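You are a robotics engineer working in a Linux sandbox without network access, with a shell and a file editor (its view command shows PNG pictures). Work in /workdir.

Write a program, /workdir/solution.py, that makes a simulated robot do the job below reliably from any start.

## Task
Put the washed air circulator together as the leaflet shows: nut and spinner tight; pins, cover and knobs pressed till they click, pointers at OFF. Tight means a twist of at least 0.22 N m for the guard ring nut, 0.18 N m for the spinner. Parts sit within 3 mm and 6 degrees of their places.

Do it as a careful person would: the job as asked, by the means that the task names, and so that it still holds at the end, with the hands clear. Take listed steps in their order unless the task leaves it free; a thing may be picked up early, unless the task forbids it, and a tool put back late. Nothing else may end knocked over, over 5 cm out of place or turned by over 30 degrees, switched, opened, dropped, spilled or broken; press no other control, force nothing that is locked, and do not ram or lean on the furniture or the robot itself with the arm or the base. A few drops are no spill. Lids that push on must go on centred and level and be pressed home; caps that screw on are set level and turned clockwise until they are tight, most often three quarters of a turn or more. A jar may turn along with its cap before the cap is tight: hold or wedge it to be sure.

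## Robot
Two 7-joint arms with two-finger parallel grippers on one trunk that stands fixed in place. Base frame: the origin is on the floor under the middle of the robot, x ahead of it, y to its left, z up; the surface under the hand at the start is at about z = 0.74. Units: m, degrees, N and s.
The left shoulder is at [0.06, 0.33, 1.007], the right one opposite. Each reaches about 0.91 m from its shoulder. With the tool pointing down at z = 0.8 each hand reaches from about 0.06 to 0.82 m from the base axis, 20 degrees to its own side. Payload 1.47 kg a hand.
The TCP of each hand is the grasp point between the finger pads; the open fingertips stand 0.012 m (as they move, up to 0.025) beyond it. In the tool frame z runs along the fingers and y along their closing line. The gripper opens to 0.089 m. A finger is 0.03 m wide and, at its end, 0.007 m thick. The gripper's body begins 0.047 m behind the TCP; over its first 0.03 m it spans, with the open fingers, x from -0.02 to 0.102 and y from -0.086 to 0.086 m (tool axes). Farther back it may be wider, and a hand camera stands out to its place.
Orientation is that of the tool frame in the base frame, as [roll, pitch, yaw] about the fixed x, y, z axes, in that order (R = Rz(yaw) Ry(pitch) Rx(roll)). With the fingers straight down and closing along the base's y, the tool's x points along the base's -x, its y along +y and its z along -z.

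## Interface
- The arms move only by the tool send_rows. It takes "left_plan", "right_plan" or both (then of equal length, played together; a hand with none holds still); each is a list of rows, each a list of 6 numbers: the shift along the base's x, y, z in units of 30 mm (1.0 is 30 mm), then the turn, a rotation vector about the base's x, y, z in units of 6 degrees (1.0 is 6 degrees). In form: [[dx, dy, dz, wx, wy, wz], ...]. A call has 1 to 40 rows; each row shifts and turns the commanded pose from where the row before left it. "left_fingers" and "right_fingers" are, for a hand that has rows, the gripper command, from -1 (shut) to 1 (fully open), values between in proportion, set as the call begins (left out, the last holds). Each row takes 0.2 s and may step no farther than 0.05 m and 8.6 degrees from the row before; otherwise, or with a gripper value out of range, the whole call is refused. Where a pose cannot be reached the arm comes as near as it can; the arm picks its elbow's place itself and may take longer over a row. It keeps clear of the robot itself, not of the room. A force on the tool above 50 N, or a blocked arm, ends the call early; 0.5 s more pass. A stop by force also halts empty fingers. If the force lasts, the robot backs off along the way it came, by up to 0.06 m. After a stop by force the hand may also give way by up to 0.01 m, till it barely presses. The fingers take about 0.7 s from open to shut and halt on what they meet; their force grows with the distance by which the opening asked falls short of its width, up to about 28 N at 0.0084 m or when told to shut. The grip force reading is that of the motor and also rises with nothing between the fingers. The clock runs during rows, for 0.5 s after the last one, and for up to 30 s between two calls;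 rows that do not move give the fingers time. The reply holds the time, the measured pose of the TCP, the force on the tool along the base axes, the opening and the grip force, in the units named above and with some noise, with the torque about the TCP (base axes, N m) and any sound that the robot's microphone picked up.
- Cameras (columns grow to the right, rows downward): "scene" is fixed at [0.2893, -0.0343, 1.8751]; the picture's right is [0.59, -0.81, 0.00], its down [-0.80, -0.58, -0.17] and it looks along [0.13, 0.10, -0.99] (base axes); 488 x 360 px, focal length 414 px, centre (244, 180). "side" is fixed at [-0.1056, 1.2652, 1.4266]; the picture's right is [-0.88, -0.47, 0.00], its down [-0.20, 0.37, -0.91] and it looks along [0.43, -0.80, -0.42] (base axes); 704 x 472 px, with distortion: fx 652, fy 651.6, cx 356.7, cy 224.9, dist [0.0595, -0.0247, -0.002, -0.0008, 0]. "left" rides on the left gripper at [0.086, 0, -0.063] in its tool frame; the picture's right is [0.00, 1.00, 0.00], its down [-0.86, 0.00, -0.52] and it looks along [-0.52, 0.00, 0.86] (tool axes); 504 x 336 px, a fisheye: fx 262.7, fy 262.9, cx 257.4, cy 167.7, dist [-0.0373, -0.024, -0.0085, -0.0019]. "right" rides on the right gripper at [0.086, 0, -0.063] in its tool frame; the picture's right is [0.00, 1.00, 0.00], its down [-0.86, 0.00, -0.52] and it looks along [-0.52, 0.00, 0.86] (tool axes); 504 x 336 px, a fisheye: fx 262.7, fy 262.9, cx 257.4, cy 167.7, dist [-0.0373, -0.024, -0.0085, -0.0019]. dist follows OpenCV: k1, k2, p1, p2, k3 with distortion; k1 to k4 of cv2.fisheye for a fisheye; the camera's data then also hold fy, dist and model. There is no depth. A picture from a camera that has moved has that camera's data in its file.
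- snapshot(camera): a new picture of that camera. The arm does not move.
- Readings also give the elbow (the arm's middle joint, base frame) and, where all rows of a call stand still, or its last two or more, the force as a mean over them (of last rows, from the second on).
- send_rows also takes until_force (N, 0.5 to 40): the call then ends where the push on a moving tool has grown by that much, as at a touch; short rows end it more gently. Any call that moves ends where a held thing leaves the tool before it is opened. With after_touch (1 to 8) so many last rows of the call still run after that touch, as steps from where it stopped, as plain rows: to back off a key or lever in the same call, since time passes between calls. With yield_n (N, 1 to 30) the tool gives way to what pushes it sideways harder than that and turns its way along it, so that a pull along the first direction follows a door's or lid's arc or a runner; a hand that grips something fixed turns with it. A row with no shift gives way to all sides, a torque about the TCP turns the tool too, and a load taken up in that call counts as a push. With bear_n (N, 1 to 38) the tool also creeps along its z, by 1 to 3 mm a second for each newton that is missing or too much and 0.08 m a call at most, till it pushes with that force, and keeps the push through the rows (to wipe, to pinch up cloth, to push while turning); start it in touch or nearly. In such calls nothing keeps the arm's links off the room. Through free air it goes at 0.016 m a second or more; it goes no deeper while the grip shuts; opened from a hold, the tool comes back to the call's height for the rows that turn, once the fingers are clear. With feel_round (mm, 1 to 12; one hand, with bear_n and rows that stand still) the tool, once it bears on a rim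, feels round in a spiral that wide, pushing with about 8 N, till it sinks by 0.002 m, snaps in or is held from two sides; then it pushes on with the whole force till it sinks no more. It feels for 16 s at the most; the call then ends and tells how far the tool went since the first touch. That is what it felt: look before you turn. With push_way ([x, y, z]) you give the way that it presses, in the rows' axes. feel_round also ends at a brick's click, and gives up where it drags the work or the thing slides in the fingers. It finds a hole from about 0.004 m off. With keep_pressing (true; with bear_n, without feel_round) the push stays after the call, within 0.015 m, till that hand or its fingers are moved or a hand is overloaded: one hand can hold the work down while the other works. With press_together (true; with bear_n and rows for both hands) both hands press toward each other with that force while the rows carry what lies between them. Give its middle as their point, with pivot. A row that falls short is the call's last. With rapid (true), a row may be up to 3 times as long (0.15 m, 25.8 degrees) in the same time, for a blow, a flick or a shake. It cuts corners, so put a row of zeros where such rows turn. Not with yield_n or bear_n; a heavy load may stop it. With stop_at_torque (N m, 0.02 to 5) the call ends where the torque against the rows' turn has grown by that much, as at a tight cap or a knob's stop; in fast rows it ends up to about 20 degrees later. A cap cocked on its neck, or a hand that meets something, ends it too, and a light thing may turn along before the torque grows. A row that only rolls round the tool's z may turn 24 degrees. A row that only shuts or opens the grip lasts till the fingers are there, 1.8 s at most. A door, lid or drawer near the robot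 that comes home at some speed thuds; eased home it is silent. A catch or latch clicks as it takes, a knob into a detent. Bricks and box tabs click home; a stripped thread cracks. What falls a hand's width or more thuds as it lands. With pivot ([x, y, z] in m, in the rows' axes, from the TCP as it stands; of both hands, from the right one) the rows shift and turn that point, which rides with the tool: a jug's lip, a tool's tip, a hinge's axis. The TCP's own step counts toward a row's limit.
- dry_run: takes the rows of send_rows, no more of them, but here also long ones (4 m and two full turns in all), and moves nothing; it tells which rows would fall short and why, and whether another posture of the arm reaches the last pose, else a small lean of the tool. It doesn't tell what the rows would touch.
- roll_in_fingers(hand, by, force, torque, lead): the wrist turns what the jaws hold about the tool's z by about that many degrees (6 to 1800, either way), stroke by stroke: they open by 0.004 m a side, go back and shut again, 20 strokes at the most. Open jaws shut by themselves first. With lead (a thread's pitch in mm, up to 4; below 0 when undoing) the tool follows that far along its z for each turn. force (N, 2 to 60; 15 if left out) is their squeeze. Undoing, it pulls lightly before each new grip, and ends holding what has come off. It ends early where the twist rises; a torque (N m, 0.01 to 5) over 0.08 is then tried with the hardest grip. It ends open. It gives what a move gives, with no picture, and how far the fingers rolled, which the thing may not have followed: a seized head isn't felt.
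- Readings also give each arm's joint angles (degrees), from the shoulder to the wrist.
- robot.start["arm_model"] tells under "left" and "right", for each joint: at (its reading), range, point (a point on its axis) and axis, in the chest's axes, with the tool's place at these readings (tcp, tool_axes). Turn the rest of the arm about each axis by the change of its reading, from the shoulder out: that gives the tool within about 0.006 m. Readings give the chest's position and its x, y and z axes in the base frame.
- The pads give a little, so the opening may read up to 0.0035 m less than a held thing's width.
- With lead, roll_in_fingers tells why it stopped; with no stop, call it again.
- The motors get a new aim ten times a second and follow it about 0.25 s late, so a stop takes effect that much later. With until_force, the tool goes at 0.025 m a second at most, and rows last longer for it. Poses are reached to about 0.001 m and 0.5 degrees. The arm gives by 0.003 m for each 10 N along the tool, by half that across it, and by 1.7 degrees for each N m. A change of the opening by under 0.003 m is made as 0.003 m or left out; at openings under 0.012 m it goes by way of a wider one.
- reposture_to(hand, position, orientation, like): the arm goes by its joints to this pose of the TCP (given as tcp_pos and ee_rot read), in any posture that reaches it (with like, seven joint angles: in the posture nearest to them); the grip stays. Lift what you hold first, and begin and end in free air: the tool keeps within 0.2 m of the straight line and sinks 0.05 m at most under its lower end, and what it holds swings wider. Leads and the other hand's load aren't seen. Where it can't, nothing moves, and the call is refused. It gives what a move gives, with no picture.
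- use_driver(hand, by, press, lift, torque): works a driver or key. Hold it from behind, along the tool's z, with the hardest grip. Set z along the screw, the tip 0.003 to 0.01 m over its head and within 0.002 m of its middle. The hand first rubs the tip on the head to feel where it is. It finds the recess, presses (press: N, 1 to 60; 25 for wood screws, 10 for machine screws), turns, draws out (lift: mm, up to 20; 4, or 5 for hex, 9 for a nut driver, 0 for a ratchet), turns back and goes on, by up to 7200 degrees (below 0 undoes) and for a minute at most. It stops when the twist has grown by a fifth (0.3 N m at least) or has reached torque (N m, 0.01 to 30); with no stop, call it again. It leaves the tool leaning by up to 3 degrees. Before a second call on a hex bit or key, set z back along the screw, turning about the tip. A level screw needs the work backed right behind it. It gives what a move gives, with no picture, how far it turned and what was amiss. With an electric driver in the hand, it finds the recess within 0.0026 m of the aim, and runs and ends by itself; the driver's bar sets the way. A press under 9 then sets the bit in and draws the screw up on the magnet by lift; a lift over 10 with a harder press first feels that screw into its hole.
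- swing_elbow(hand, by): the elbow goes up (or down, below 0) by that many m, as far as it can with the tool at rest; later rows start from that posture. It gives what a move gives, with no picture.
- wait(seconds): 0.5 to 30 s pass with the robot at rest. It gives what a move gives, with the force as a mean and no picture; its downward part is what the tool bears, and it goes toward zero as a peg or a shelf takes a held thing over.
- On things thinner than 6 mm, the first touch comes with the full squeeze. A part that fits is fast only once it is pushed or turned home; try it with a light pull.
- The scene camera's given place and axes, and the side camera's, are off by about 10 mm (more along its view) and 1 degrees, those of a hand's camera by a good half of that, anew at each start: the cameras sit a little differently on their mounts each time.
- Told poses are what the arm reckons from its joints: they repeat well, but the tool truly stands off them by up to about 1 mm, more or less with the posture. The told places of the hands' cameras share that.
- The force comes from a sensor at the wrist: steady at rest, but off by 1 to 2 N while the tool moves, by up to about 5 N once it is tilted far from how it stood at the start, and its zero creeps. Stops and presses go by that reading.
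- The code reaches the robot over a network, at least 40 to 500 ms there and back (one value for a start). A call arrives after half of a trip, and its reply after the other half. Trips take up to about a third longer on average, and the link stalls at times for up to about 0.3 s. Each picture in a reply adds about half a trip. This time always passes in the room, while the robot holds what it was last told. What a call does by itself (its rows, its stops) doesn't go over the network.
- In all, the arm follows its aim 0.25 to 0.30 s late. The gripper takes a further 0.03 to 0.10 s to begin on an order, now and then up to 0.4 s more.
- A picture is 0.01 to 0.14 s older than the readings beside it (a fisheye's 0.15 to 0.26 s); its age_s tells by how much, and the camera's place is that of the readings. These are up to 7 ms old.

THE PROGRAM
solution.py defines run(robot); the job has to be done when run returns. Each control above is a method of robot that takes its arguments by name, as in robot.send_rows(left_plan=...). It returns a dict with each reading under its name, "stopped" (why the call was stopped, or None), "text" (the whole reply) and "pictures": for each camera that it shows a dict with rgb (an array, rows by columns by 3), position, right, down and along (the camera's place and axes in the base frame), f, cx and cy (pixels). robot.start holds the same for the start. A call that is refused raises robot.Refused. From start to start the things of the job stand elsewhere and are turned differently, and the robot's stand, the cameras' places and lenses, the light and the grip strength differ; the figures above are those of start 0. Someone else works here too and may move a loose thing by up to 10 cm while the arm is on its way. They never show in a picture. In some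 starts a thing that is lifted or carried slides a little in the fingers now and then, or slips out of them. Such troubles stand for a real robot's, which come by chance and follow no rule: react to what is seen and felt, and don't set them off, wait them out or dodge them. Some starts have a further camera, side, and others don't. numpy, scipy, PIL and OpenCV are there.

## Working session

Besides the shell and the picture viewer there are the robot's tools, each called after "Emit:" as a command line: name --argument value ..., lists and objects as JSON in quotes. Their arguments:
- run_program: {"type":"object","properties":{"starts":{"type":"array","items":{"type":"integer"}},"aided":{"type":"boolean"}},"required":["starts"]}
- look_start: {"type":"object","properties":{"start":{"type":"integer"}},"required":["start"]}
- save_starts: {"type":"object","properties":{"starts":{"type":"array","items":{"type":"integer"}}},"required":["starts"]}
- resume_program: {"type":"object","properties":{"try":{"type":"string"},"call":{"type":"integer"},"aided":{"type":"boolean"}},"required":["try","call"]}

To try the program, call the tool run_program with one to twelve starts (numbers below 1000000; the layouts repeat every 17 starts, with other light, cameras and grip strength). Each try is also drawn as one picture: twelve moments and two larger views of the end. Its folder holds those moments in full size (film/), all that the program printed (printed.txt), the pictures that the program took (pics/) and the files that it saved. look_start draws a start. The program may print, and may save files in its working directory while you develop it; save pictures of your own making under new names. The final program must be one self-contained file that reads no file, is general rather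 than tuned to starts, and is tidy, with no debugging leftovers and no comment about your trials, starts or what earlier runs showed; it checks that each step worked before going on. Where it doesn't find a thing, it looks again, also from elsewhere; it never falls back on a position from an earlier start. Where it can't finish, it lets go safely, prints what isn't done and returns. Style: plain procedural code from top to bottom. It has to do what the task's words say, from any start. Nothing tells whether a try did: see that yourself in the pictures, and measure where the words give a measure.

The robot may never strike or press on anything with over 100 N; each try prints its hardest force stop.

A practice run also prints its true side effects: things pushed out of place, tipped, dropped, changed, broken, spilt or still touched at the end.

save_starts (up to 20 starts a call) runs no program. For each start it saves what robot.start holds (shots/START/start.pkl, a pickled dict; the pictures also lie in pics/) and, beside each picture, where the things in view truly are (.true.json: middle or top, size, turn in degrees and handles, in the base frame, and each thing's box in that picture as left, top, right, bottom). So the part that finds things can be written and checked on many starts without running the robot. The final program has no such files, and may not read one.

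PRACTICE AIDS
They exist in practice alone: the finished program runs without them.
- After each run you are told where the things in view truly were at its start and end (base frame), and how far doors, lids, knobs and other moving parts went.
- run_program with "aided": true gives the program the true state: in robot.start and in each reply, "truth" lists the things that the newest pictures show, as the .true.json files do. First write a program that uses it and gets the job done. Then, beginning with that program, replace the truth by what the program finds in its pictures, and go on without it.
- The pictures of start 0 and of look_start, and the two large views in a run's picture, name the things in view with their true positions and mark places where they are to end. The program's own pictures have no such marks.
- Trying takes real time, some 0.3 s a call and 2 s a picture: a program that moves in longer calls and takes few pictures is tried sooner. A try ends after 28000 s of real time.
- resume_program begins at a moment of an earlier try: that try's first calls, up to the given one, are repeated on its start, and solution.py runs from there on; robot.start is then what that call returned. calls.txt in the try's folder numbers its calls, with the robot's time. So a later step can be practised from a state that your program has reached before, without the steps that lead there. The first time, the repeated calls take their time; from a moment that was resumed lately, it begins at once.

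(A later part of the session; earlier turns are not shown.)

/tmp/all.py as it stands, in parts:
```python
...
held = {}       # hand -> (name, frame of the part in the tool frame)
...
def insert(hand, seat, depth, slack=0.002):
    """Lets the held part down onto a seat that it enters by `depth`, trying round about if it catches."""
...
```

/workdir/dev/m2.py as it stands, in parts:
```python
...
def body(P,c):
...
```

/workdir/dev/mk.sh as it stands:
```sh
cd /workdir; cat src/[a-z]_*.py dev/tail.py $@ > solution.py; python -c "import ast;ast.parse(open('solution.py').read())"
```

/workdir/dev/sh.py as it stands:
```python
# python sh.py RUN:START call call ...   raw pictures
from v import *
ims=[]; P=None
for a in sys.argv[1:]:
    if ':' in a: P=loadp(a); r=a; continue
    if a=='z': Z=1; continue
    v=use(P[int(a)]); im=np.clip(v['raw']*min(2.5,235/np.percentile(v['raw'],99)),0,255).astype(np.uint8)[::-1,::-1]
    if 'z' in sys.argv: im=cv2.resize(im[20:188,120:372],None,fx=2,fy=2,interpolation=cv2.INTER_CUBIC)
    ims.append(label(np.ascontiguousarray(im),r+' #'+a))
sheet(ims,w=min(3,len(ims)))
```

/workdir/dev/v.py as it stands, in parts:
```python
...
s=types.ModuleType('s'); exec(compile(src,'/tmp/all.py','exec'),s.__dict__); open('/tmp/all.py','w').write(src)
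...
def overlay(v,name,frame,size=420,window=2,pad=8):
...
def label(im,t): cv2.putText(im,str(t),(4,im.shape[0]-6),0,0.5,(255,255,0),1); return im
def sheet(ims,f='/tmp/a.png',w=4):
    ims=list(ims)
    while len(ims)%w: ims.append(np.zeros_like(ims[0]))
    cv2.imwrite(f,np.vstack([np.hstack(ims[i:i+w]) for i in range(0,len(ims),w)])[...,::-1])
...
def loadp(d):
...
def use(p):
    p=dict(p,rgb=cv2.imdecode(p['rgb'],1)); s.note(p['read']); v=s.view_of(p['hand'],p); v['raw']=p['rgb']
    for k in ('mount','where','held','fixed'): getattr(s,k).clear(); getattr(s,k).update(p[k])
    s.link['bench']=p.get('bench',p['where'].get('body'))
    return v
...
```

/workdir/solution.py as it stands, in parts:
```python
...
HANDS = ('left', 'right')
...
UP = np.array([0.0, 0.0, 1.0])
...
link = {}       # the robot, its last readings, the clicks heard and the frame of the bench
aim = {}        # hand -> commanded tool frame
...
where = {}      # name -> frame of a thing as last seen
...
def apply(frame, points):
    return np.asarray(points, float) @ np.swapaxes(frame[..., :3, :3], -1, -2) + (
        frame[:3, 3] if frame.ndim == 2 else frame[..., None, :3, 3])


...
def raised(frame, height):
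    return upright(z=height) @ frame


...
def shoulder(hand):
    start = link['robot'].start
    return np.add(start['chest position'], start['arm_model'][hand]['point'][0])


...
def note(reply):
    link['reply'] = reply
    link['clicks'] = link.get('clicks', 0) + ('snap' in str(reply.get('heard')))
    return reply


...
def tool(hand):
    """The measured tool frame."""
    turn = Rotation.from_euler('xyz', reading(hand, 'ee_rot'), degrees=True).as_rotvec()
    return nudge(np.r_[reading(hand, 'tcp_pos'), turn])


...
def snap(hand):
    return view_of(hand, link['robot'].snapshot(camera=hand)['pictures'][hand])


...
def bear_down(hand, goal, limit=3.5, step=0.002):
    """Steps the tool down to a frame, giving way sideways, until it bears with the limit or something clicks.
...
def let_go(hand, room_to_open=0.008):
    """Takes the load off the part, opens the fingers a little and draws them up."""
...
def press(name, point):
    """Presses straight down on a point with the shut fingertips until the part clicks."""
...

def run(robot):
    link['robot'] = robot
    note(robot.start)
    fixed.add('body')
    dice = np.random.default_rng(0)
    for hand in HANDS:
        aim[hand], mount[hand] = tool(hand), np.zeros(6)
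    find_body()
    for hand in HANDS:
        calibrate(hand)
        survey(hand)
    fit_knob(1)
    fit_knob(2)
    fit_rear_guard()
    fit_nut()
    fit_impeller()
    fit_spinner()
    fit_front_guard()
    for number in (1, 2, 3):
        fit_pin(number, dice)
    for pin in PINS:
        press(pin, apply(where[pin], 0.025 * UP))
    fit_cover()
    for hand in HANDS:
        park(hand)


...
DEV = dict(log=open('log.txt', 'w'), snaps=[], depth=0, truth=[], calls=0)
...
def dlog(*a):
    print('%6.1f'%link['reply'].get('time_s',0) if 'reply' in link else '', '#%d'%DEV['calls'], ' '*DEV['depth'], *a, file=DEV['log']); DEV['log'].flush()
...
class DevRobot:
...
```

```bash
cd /workdir/dev && python sh.py 20:1 604 612 586 z; cat > /tmp/q.py <<'E'
import sys; sys.path.insert(0,'/workdir/dev')
from v import *
P=loadp('20:1')
for c in (584,587,604,612):
    if c in P:
        for t in P[c]['truth']:
            if 'guard' in t['name'] or 'pin' in t['name'] or 'body' in t['name']: print(c,{k:v for k,v in t.items() if k!='box'})
print(sorted(P))
E
python /tmp/q.py | cut -c1-400; ls ../runs/020_start1; cat ../runs/020_start1/printed.txt
```

```text
584 {'name': 'fan body', 'centre': [0.595, 0.093, 0.82], 'size': [0.17, 0.23, 0.161], 'yaw': -96.0, 'tilt': 0, 'foot_top_z': [0.74, 0.901]}
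584 {'name': 'rear guard', 'centre': [0.624, 0.089, 0.86], 'size': [0.189, 0.223, 0.041], 'yaw': -97.0, 'tilt': 0, 'foot_top_z': [0.84, 0.881]}
584 {'name': 'front guard', 'centre': [0.609, 0.091, 0.903], 'size': [0.189, 0.197, 0.054], 'yaw': -97.0, 'tilt': 0, 'foot_top_z': [0.876, 0.93]}
584 {'name': 'guard ring nut', 'centre': [0.619, 0.09, 0.85], 'size': [0.05, 0.05, 0.014], 'yaw': -89.0, 'tilt': 0, 'foot_top_z': [0.843, 0.857]}
584 {'name': 'spinner', 'centre': [0.619, 0.09, 0.899], 'size': [0.03, 0.03, 0.018], 'yaw': -174.0, 'tilt': 0, 'foot_top_z': [0.89, 0.908]}
584 {'name': 'locking pin', 'centre': [0.47, -0.215, 0.76], 'size': [0.014, 0.014, 0.027], 'yaw': -90.0, 'tilt': 0, 'foot_top_z': [0.747, 0.774]}
584 {'name': 'locking pin', 'centre': [0.452, -0.285, 0.751], 'size': [0.014, 0.014, 0.027], 'yaw': 54.0, 'tilt': 91, 'foot_top_z': [0.742, 0.76]}
584 {'name': 'locking pin', 'centre': [0.504, -0.327, 0.751], 'size': [0.014, 0.014, 0.027], 'yaw': 14.0, 'tilt': 91, 'foot_top_z': [0.742, 0.76]}
584 {'name': 'guard tray', 'centre': [0.59, -0.195, 0.75], 'size': [0.33, 0.31, 0.02], 'yaw': -90.0, 'tilt': 0, 'foot_top_z': [0.74, 0.76]}
587 {'name': 'fan body', 'centre': [0.595, 0.093, 0.82], 'size': [0.17, 0.23, 0.161], 'yaw': -96.0, 'tilt': 0, 'foot_top_z': [0.74, 0.901]}
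587 {'name': 'rear guard', 'centre': [0.624, 0.089, 0.86], 'size': [0.189, 0.223, 0.041], 'yaw': -97.0, 'tilt': 0, 'foot_top_z': [0.84, 0.881]}
587 {'name': 'front guard', 'centre': [0.609, 0.091, 0.903], 'size': [0.189, 0.197, 0.054], 'yaw': -97.0, 'tilt': 0, 'foot_top_z': [0.876, 0.93]}
587 {'name': 'guard ring nut', 'centre': [0.619, 0.09, 0.85], 'size': [0.05, 0.05, 0.014], 'yaw': -89.0, 'tilt': 0, 'foot_top_z': [0.843, 0.857]}
587 {'name': 'spinner', 'centre': [0.619, 0.09, 0.899], 'size': [0.03, 0.03, 0.018], 'yaw': -174.0, 'tilt': 0, 'foot_top_z': [0.89, 0.908]}
587 {'name': 'locking pin', 'centre': [0.47, -0.215, 0.76], 'size': [0.014, 0.014, 0.027], 'yaw': -90.0, 'tilt': 0, 'foot_top_z': [0.747, 0.774]}
587 {'name': 'locking pin', 'centre': [0.452, -0.285, 0.751], 'size': [0.014, 0.014, 0.027], 'yaw': 54.0, 'tilt': 91, 'foot_top_z': [0.742, 0.76]}
587 {'name': 'locking pin', 'centre': [0.504, -0.327, 0.751], 'size': [0.014, 0.014, 0.027], 'yaw': 14.0, 'tilt': 91, 'foot_top_z': [0.742, 0.76]}
587 {'name': 'guard tray', 'centre': [0.59, -0.195, 0.75], 'size': [0.33, 0.31, 0.02], 'yaw': -90.0, 'tilt': 0, 'foot_top_z': [0.74, 0.76]}
604 {'name': 'fan body', 'centre': [0.595, 0.093, 0.82], 'size': [0.17, 0.23, 0.161], 'yaw': -96.0, 'tilt': 0, 'foot_top_z': [0.74, 0.901]}
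604 {'name': 'rear guard', 'centre': [0.624, 0.089, 0.86], 'size': [0.189, 0.223, 0.041], 'yaw': -97.0, 'tilt': 0, 'foot_top_z': [0.84, 0.881]}
604 {'name': 'front guard', 'centre': [0.609, 0.091, 0.903], 'size': [0.189, 0.197, 0.054], 'yaw': -97.0, 'tilt': 0, 'foot_top_z': [0.876, 0.93]}
604 {'name': 'guard ring nut', 'centre': [0.619, 0.09, 0.85], 'size': [0.05, 0.05, 0.014], 'yaw': -89.0, 'tilt': 0, 'foot_top_z': [0.843, 0.857]}
604 {'name': 'spinner', 'centre': [0.619, 0.09, 0.899], 'size': [0.03, 0.03, 0.018], 'yaw': -174.0, 'tilt': 0, 'foot_top_z': [0.89, 0.908]}
604 {'name': 'locking pin', 'centre': [0.521, 0.101, 0.911], 'size': [0.014, 0.014, 0.027], 'yaw': -127.0, 'tilt': 1, 'foot_top_z': [0.897, 0.925]}
604 {'name': 'locking pin', 'centre': [0.452, -0.285, 0.751], 'size': [0.014, 0.014, 0.027], 'yaw': 54.0, 'tilt': 91, 'foot_top_z': [0.742, 0.76]}
604 {'name': 'locking pin', 'centre': [0.504, -0.327, 0.751], 'size': [0.014, 0.014, 0.027], 'yaw': 14.0, 'tilt': 91, 'foot_top_z': [0.742, 0.76]}
604 {'name': 'guard tray', 'centre': [0.59, -0.195, 0.75], 'size': [0.33, 0.31, 0.02], 'yaw': -90.0, 'tilt': 0, 'foot_top_z': [0.74, 0.76]}
612 {'name': 'fan body', 'centre': [0.595, 0.093, 0.82], 'size': [0.17, 0.23, 0.161], 'yaw': -96.0, 'tilt': 0, 'foot_top_z': [0.74, 0.901]}
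612 {'name': 'rear guard', 'centre': [0.624, 0.089, 0.86], 'size': [0.189, 0.223, 0.041], 'yaw': -97.0, 'tilt': 0, 'foot_top_z': [0.84, 0.881]}
612 {'name': 'front guard', 'centre': [0.61, 0.09, 0.903], 'size': [0.189, 0.197, 0.054], 'yaw': -97.0, 'tilt': 0, 'foot_top_z': [0.876, 0.93]}
612 {'name': 'guard ring nut', 'centre': [0.619, 0.09, 0.85], 'size': [0.05, 0.05, 0.014], 'yaw': -89.0, 'tilt': 0, 'foot_top_z': [0.843, 0.857]}
612 {'name': 'spinner', 'centre': [0.619, 0.09, 0.899], 'size': [0.03, 0.03, 0.018], 'yaw': -174.0, 'tilt': 0, 'foot_top_z': [0.89, 0.908]}
612 {'name': 'locking pin', 'centre': [0.521, 0.101, 0.895], 'size': [0.014, 0.014, 0.027], 'yaw': -127.0, 'tilt': 4, 'foot_top_z': [0.881, 0.909]}
612 {'name': 'locking pin', 'centre': [0.452, -0.285, 0.751], 'size': [0.014, 0.014, 0.027], 'yaw': 54.0, 'tilt': 91, 'foot_top_z': [0.742, 0.76]}
612 {'name': 'locking pin', 'centre': [0.504, -0.327, 0.751], 'size': [0.014, 0.014, 0.027], 'yaw': 14.0, 'tilt': 91, 'foot_top_z': [0.742, 0.76]}
612 {'name': 'guard tray', 'centre': [0.59, -0.195, 0.75], 'size': [0.33, 0.31, 0.02], 'yaw': -90.0, 'tilt': 0, 'foot_top_z': [0.74, 0.76]}
[5, 9, 13, 16, 19, 23, 26, 31, 35, 38, 42, 46, 50, 54, 57, 60, 63, 67, 70, 75, 84, 87, 105, 125, 128, 133, 136, 141, 150, 153, 159, 179, 200, 204, 207, 211, 220, 223, 245, 248, 254, 257, 260, 263, 267, 276, 279, 297, 300, 368, 371, 374, 378, 387, 390, 423, 426, 431, 434, 439, 448, 451, 464, 467, 526, 529, 532, 535, 539, 548, 551, 564, 567, 571, 574, 576, 579, 581, 584, 587, 592, 601, 604, 612]
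calls.txt
film
film.png
log.txt
pics
printed.txt
snaps.pks
solution.py
Setback('the pin did not go into its place')Traceback (most recent call last):
  File "/workdir/dev/sh.py", line 7, in <module>
    v=use(P[int(a)]); im=np.clip(v['raw']*min(2.5,235/np.percentile(v['raw'],99)),0,255).astype(np.uint8)[::-1,::-1]
          ~^^^^^^^^
KeyError: 586
```

```bash
cd /workdir/dev && python sh.py 20:1 604 612 587 z; cat ../runs/020_start1/calls.txt | sed -n 606,616p | cut -c1-200
```

```text
606 1087.5 s send_rows
607 1088.7 s send_rows
608 1089.9 s send_rows
609 1091.0 s send_rows
610 1092.2 s send_rows
611 1093.4 s send_rows
612 1093.6 s snapshot
613 1095.4 s send_rows
614 1096.6 s send_rows
615 1097.7 s send_rows
616 1098.9 s send_rows
```

View /tmp/a.png

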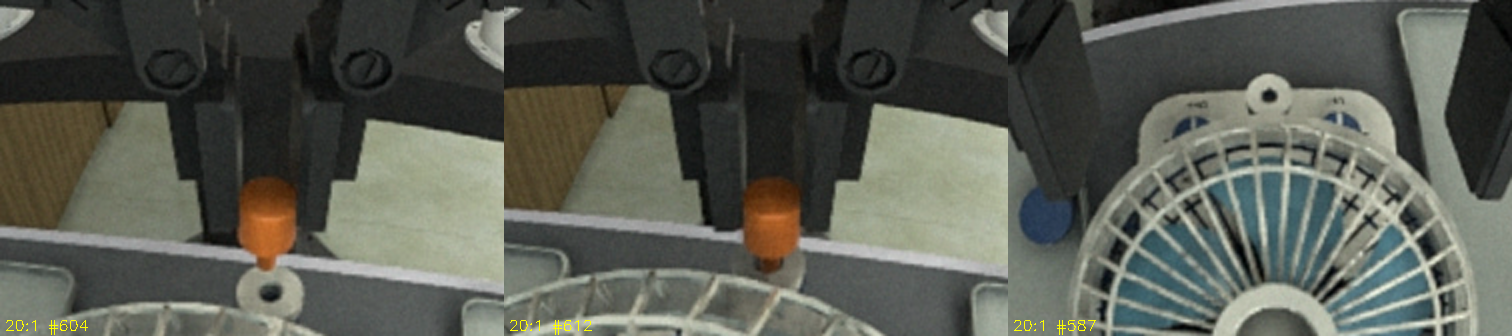

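```bash
cd /workdir/dev && cat > res.py <<'E'
# python res.py RUN:START SNAPCALL body.py  -> solution.py that restores the state of that snapshot and runs body's go()
import sys,pickle,base64,subprocess
from v import *
P=loadp(sys.argv[1]); p=P[int(sys.argv[2])]; st=s.link['robot'].start
def plain(x):
    if isinstance(x,np.ndarray): return 'np.array(%r)'%x.tolist()
    if isinstance(x,dict): return '{'+', '.join('%r: %s'%(k,plain(v)) for k,v in x.items())+'}'
    if isinstance(x,(tuple,list)): return '('+''.join(plain(v)+', ' for v in x)+')'
    if isinstance(x,(np.floating,np.integer)): return repr(x.item())
    return repr(x)
state={k:p.get(k) for k in('mount','where','held','fixed','fast','turns','bench','extra')}
state['start']={k:st[k] for k in('chest position','arm_model')}
txt='\nSTATE = '+plain(state)+'\n'+open(sys.argv[3]).read()+'''
def run(robot):
    r=DevRobot(robot); now=robot.start; r.start=dict(now,**STATE['start']); link['robot']=r; note(now); link['bench']=STATE['bench']
    for k in('mount','where','held','fixed','fast','turns'): globals()[k].update(STATE[k])
    for k,v in (STATE['extra'] or {}).items(): globals()[k].update(v)
    for h in HANDS: aim[h]=tool(h)
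    try: go()
    except Exception as e:
        dlog(traceback.format_exc()); print(repr(e))
'''
open('/tmp/extra.py','w').write(txt); subprocess.run(['sh','/workdir/dev/mk.sh','/tmp/extra.py'])
E
cat > e1.py <<'E'
def tr():
    snap('right')
    for t in DEV['truth']:
        if 'guard' in t['name'] and 'tray' not in t['name'] and 'nut' not in t['name'] or 'pin' in t['name'] and t['centre'][2]>0.8: dlog(t['name'],t['centre'],t['yaw'],t['tilt'])
def go():
    h='right'; link['idle']=np.array([-0.07,0.87,0.29])
    for lim in (7,11,15,19,24):
        bear_down(h,raised(tool(h),-0.012),lim); tr()
        if link['clicks']: break
    let_go(h); tr()
    press('pin 1',apply(where['pin 1'],0.025*UP)); tr()
E
python res.py 20:1 612 e1.py; grep -n "try" ../runs/020_start1/calls.txt | head -3
```

```text
(no output)
```

Emit:
resume_program --try "020_start1" --call 611 --aided true

```text
start 1: the program ran to its end; ended at 1146 s after 40 calls; force stops 0; side effects: none; picture: runs/021_start1/film.png
truly, at the start (base frame, m): fan body middle [0.595, 0.09, 0.82], turned -90.0 degrees; rear guard middle [0.612, 0.436, 0.764], turned -90.0 degrees; fan impeller middle [0.505, 0.29, 0.757], turned -90.0 degrees; front guard middle [0.633, -0.253, 0.771], turned -90.0 degrees; guard ring nut middle [0.695, -0.08, 0.751], turned -90.0 degrees; spinner middle [0.607, -0.1, 0.753], turned 174.0 degrees; centre cover middle [0.538, -0.058, 0.753], turned -173.0 degrees; locking pin middle [0.47, -0.215, 0.76], turned -90.0 degrees; locking pin middle [0.451, -0.287, 0.751], turned -30.0 degrees; locking pin middle [0.501, -0.327, 0.751], turned -71.0 degrees; control knob middle [0.438, 0.007, 0.748], turned -78.0 degrees; control knob middle [0.477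, -0.145, 0.752], turned -90.0 degrees; guard tray middle [0.59, -0.195, 0.75], turned -90.0 degrees; blade tray middle [0.575, 0.374, 0.746], turned -90.0 degrees
truly, at the end (base frame, m): fan body middle [0.595, 0.093, 0.82], turned -96.0 degrees; rear guard middle [0.624, 0.089, 0.86], turned -97.0 degrees; fan impeller middle [0.618, 0.093, 0.877], turned 9.0 degrees; front guard middle [0.61, 0.091, 0.903], turned -97.0 degrees; guard ring nut middle [0.619, 0.09, 0.85], turned -89.0 degrees; spinner middle [0.619, 0.09, 0.899], turned -174.0 degrees; centre cover middle [0.538, -0.058, 0.753], turned -173.0 degrees; locking pin middle [0.522, 0.101, 0.886], turned -127.0 degrees; locking pin middle [0.452, -0.285, 0.751], turned 54.0 degrees; locking pin middle [0.504, -0.327, 0.751], turned 14.0 degrees; control knob middle [0.52, 0.146, 0.775], turned -97.0 degrees; control knob middle [0.51, 0.057, 0.775], turned -97.0 degrees; guard tray middle [0.59, -0.195, 0.75], turned -90.0 degrees; blade tray middle [0.575, 0.374, 0.746], turned -90.0 degrees; fan leaflet middle [0.871, -0.055, 0.873], turned -87.0 degrees
truly, parts that move: socket bar switch turns from -6 (shut) to 6 (open) degrees: -6 at the start, -6 to -6 on the way, -6 at the end
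Setback('the pin did not click')
```

```bash
cd /workdir && cut -c1-190 runs/021_start1/log.txt | head -70
```

```text
1094.6 #1  . send r 2  (0.5093 0.0996 0.9226 s9 l-0) F [-0.5, 0.4, 6.0] Tz 0.01 o 0.0136 q3 9 q7 38  
1095.8 #2  . send r 2  (0.5096 0.0996 0.9204 s9 l-0) F [-0.1, 0.7, 5.2] Tz 0.0 o 0.0136 q3 9 q7 38  
1097.0 #3  . send r 2  (0.5096 0.0996 0.9203 s9 l0) F [-1.0, 0.1, 6.8] Tz 0.0 o 0.0136 q3 9 q7 38  
1098.2 #4  . send r 2  (0.5094 0.0995 0.9198 s9 l0) F [0.1, 0.8, 7.3] Tz 0.0 o 0.0136 q3 9 q7 38  
1098.2 #5  rear guard [0.624, 0.089, 0.86] -97.0 0
1098.2 #5  front guard [0.61, 0.09, 0.903] -97.0 0
1098.2 #5  spinner [0.619, 0.09, 0.899] -174.0 0
1098.2 #5  locking pin [0.521, 0.101, 0.891] -127.0 4
1099.8 #6  . send r 2  (0.5094 0.0996 0.9193 s9 l0) F [-2.0, -1.2, 9.9] Tz -0.02 o 0.0136 q3 9 q7 38  
1101.0 #7  . send r 2  (0.5091 0.0994 0.9188 s9 l1) F [0.0, 1.0, 10.2] Tz 0.0 o 0.0136 q3 9 q7 38  
1102.1 #8  . send r 2  (0.5091 0.0994 0.9184 s9 l0) F [-1.8, -0.7, 11.9] Tz -0.01 o 0.0136 q3 9 q7 38  
1102.1 #9  rear guard [0.624, 0.089, 0.86] -97.0 0
1102.1 #9  front guard [0.61, 0.09, 0.903] -97.0 0
1102.1 #9  spinner [0.619, 0.09, 0.899] -174.0 0
1102.1 #9  locking pin [0.521, 0.101, 0.89] -127.0 5
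1103.7 #10  . send r 2  (0.5090 0.0992 0.9182 s9 l1) F [-0.6, 0.0, 13.1] Tz -0.01 o 0.0136 q3 9 q7 38  
1104.8 #11  . send r 2  (0.5091 0.0992 0.9177 s9 l1) F [0.0, 0.7, 14.6] Tz 0.0 o 0.0136 q3 9 q7 38  
1106.0 #12  . send r 2  (0.5096 0.0994 0.9141 s9 l1) F [0.8, 1.2, 11.9] Tz 0.0 o 0.0136 q3 9 q7 38  {'heard': 'snap'}
1106.0 #13  rear guard [0.624, 0.089, 0.86] -97.0 0
1106.0 #13  front guard [0.61, 0.09, 0.903] -97.0 0
1106.0 #13  spinner [0.619, 0.09, 0.899] -174.0 0
1106.0 #13  locking pin [0.522, 0.101, 0.886] -127.0 4
1106.0 #13  > let_go right
1107.5 #14   . send r 2  (0.5096 0.0993 0.9141 s9 l1) F [4.7, 4.0, 5.4] Tz 0.02 o 0.0136 q3 9 q7 38  
1109.1 #15   . send r 1 {'right_fingers': -0.5135135135135135} (0.5096 0.0993 0.9140 s9 l1) F [-0.22, 0.6, 0.23] Tz 0.0 o 0.0217 q3 9 q7 38  
1111.1 #16   . send r 6  (0.5065 0.0972 0.9389 s9 l-0) F [-0.1, 0.5, -0.1] Tz 0.0 o 0.0217 q3 10 q7 38  
1111.1 #17  rear guard [0.624, 0.089, 0.86] -97.0 0
1111.1 #17  front guard [0.61, 0.09, 0.903] -97.0 0
1111.1 #17  spinner [0.619, 0.09, 0.899] -174.0 0
1111.1 #17  locking pin [0.522, 0.101, 0.886] -127.0 2
1111.1 #17  > press pin 1
1113.0 #18   . send r 2  (0.5064 0.0970 0.9788 s9 l-0) F [0.2, 0.9, 0.3] Tz -0.01 o 0.0217 q3 10 q7 38  
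1115.7 #19   . repo r 0  (0.5006 -0.3093 0.9998 s3 l5) F [0.1, 1.0, 0.2] Tz -0.01 o 0.0217 q3 0 q7 -0  
1117.7 #20   . send r 2  (0.4995 -0.3107 0.9997 s3 l5) F [-0.1, 0.8, -0.1] Tz -0.01 o 0.0217 q3 -0 q7 -1  
1119.0 #21   . send l 1 {'left_fingers': -1.0} (0.3809 0.5001 1.0003 s25 l5) F [-0.05, -0.29, -0.36] Tz 0.01 o 0.0 q3 -1 q7 -3  
1122.0 #22   . repo l 0  (0.5096 0.1027 0.9620 s0 l0) F [0.0, 0.1, -0.4] Tz 0.01 o 0.0 q3 -1 q7 27  
1124.0 #23   . send l 2  (0.5101 0.1010 0.9425 s-0 l0) F [0.1, -0.2, -0.4] Tz 0.01 o 0.0 q3 -0 q7 26  
1125.5 #24   . send l 4  (0.5098 0.1016 0.9309 s0 l-0) F [-0.22, -0.25, -0.43] Tz 0.01 o 0.0 q3 -0 q7 27  
1126.7 #25   . send l 2  (0.5096 0.1014 0.9278 s0 l-0) F [-0.1, -0.2, -0.3] Tz 0.01 o 0.0 q3 -0 q7 27  
1127.9 #26   . send l 2  (0.5101 0.1008 0.9245 s0 l-0) F [-0.2, -0.3, -0.2] Tz 0.02 o 0.0 q3 -0 q7 27  
1129.0 #27   . send l 2  (0.5100 0.1013 0.9236 s0 l0) F [-0.1, -0.2, 2.5] Tz 0.01 o 0.0 q3 -0 q7 27  
1130.2 #28   . send l 2  (0.5104 0.1012 0.9234 s0 l0) F [-1.6, 0.2, 6.8] Tz 0.03 o 0.0 q3 -0 q7 27  
1131.4 #29   . send l 2  (0.5101 0.1009 0.9228 s0 l0) F [-1.5, 0.6, 10.2] Tz 0.03 o 0.0 q3 -0 q7 27  
1132.6 #30   . send l 2  (0.5101 0.1010 0.9227 s0 l0) F [-3.3, 1.8, 14.1] Tz 0.02 o 0.0 q3 -0 q7 27  
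1133.7 #31   . send l 2  (0.5099 0.1013 0.9225 s0 l1) F [-2.2, 1.2, 17.1] Tz 0.02 o 0.0 q3 -0 q7 27  
1135.0 #32   . send l 2  (0.5097 0.1014 0.9223 s0 l1) F [-4.8, 1.9, 22.1] Tz 0.05 o 0.0 q3 -0 q7 27  
1136.2 #33   . send l 2  (0.5096 0.1017 0.9224 s0 l2) F [-1.9, 1.2, 25.0] Tz 0.01 o 0.0 q3 -0 q7 27  
1137.4 #34   . send l 2  (0.5095 0.1018 0.9223 s0 l2) F [-2.8, 1.2, 29.0] Tz 0.04 o 0.0 q3 -0 q7 27  
1138.6 #35   . send l 2  (0.5094 0.1018 0.9222 s0 l2) F [-3.8, 1.3, 33.4] Tz 0.04 o 0.0 q3 -0 q7 27  
1139.8 #36   . send l 2  (0.5093 0.1019 0.9221 s0 l2) F [-3.7, 0.8, 36.0] Tz 0.04 o 0.0 q3 -0 q7 27  
1141.0 #37   . send l 2  (0.5092 0.1019 0.9220 s0 l3) F [-2.9, 1.4, 39.9] Tz 0.02 o 0.0 q3 -0 q7 28  
1142.2 #38   . send l 2  (0.5091 0.1020 0.9219 s0 l3) F [-1.6, 0.0, 42.9] Tz 0.03 o 0.0 q3 -0 q7 28  
1143.4 #39   . send l 2  (0.5091 0.1020 0.9218 s0 l3) F [-1.5, 1.3, 44.3] Tz 0.0 o 0.0 q3 -0 q7 28  
1145.7 #40   . send l 8  (0.5097 0.1011 0.9450 s0 l-0) F [0.1, -0.2, -0.4] Tz 0.0 o 0.0 q3 -0 q7 27  
1145.7 #40   ! press Setback('the pin did not click')
1145.7 #40  Traceback (most recent call last):
  File "solution.py", line 1331, in run
    try: go()
         ~~^^
  File "solution.py", line 1324, in go
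    press('pin 1',apply(where['pin 1'],0.025*UP)); tr()
    ~~~~~^^^^^^^^^^^^^^^^^^^^^^^^^^^^^^^^^^^^^^^^
  File "solution.py", line 1283, in g
    try: r=f(*a,**k)
           ~^^^^^^^^
  File "solution.py", line 971, in press
    raise Setback(f'the {kind(name)} did not click')
<run_path>.Setback: the pin did not click
```

```bash
cd /workdir/dev && grep -v " \. " ../runs/020_start14/log.txt | grep -B22 "! regard" | cut -c1-170; python sh.py 20:14 70 79 82 20:7 283 286 z 2>&1 | tail -1; python - <<'E'
from v import *
print(sorted(loadp('20:14'))[-6:], sorted(loadp('20:7'))[-6:])
E
```

```text
  85.9 #52    seen rear guard(3,347) front guard(22,-342) impeller(-104,200) cover(-75,-147) spinner(17,-182) knob 1(-119,-253) knob 2(-171,-98) nut(75,-170) pin 1(-123,-
  85.9 #52  > fit_knob 1
  85.9 #52   > find knob 1
  85.9 #52    > survey right 0
  99.6 #58     fit tray moved [0.2 0.3 0. ] share 0.93 err [-0.1  1.1  0. ] true [0.69, -0.195, 0.75] yaw -90.0/-90 tilt 0/0
  99.6 #58      seen rear guard(3,347) front guard(22,-343) impeller(-104,200) cover(-75,-147) spinner(16,-182) knob 1(-119,-253) knob 2(-171,-99) nut(75,-170) pin 1(-123
  99.6 #58   > install knob 1 0.01
  99.6 #58    choose knob 1 cost 1.08 right (0.6005 -0.1617 0.7773 s108 l16) (0.6155 0.1355 0.8013 s-15 l16)
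  99.6 #58    > locate right
 116.9 #65     fit body moved [-0.3 -0.3 -0.3] share 0.76 err [-0.5  0.4  0.2] true [0.695, 0.09, 0.82] yaw -90.0/-90 tilt 0/0
 116.9 #65    > pick right knob 1
 121.8 #69     fit knob 1 moved [0.3 0.1 0. ] share 0.86 err [0.  0.7 0.2] true [0.601, -0.163, 0.752] yaw 35.0/33 tilt 0/0
 121.8 #69     fit pointer moved [-0.2  0.3  0. ] share 1.00 err [-0.2  1.   0.2] true [0.601, -0.163, 0.752] yaw 35.0/34 tilt 0/0
 121.8 #69     > grasp right knob 1 0.0268
 133.8 #78     > regard right
 133.8 #79      fit pointer moved [ 0.6 -0.5 -0. ] share 0.82 err [ 0.4  0.5 -0.8] true [0.601, -0.163, 0.753] yaw 35.0/35 tilt 0/0
 133.8 #79       in hand [-10.2   0.5  31.5] err [ 0.4  0.5 -0.8] true [0.601, -0.163, 0.753] yaw 35.0/35 tilt 0/0
 136.3 #80    > insert right 0.01 0.002
 142.8 #81     > regard right
 142.8 #82      fit pointer moved [-0.  -0.   0.3] share 0.11 err [-0.7 -0.5 -0.3] true [0.615, 0.136, 0.799] yaw -90.0/-90 tilt 0/0
 142.8 #82      fit pointer moved [-0.  -0.   4.2] share 0.14 err [-0.7 -0.5 -0.3] true [0.615, 0.136, 0.799] yaw -90.0/-90 tilt 0/0
 142.8 #82      fit pointer moved [-0.  -0.   8.2] share 0.11 err [-0.7 -0.5 -0.3] true [0.615, 0.136, 0.799] yaw -90.0/-90 tilt 0/0
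 142.8 #82      ! regard Setback('the knob does not sit right in the fingers')
KeyError: 70
[58, 62, 65, 69, 79, 82] [263, 266, 269, 273, 283, 286]
```

```bash
cd /workdir/dev && cat > t20.py <<'E'
from v import *
ims=[]
for r,cs,shape in (('20:14',(79,82),'pointer'),('20:7',(283,286),'nut')):
    P=loadp(r)
    for c in cs:
        v=use(P[c]); h=v['hand']; F=s.tool(h)@s.held[h][1]
        im=np.clip(v['raw']*min(2.5,235/np.percentile(v['raw'],99)),0,255).astype(np.uint8)[::-1,::-1]
        ims.append(label(np.ascontiguousarray(cv2.resize(im[20:188,170:338],(420,420),interpolation=cv2.INTER_CUBIC)),r+' %d'%c)); ims.append(overlay(v,shape,F,pad=20))
sheet(ims)
E
python t20.py
```

```text
(no output)
```

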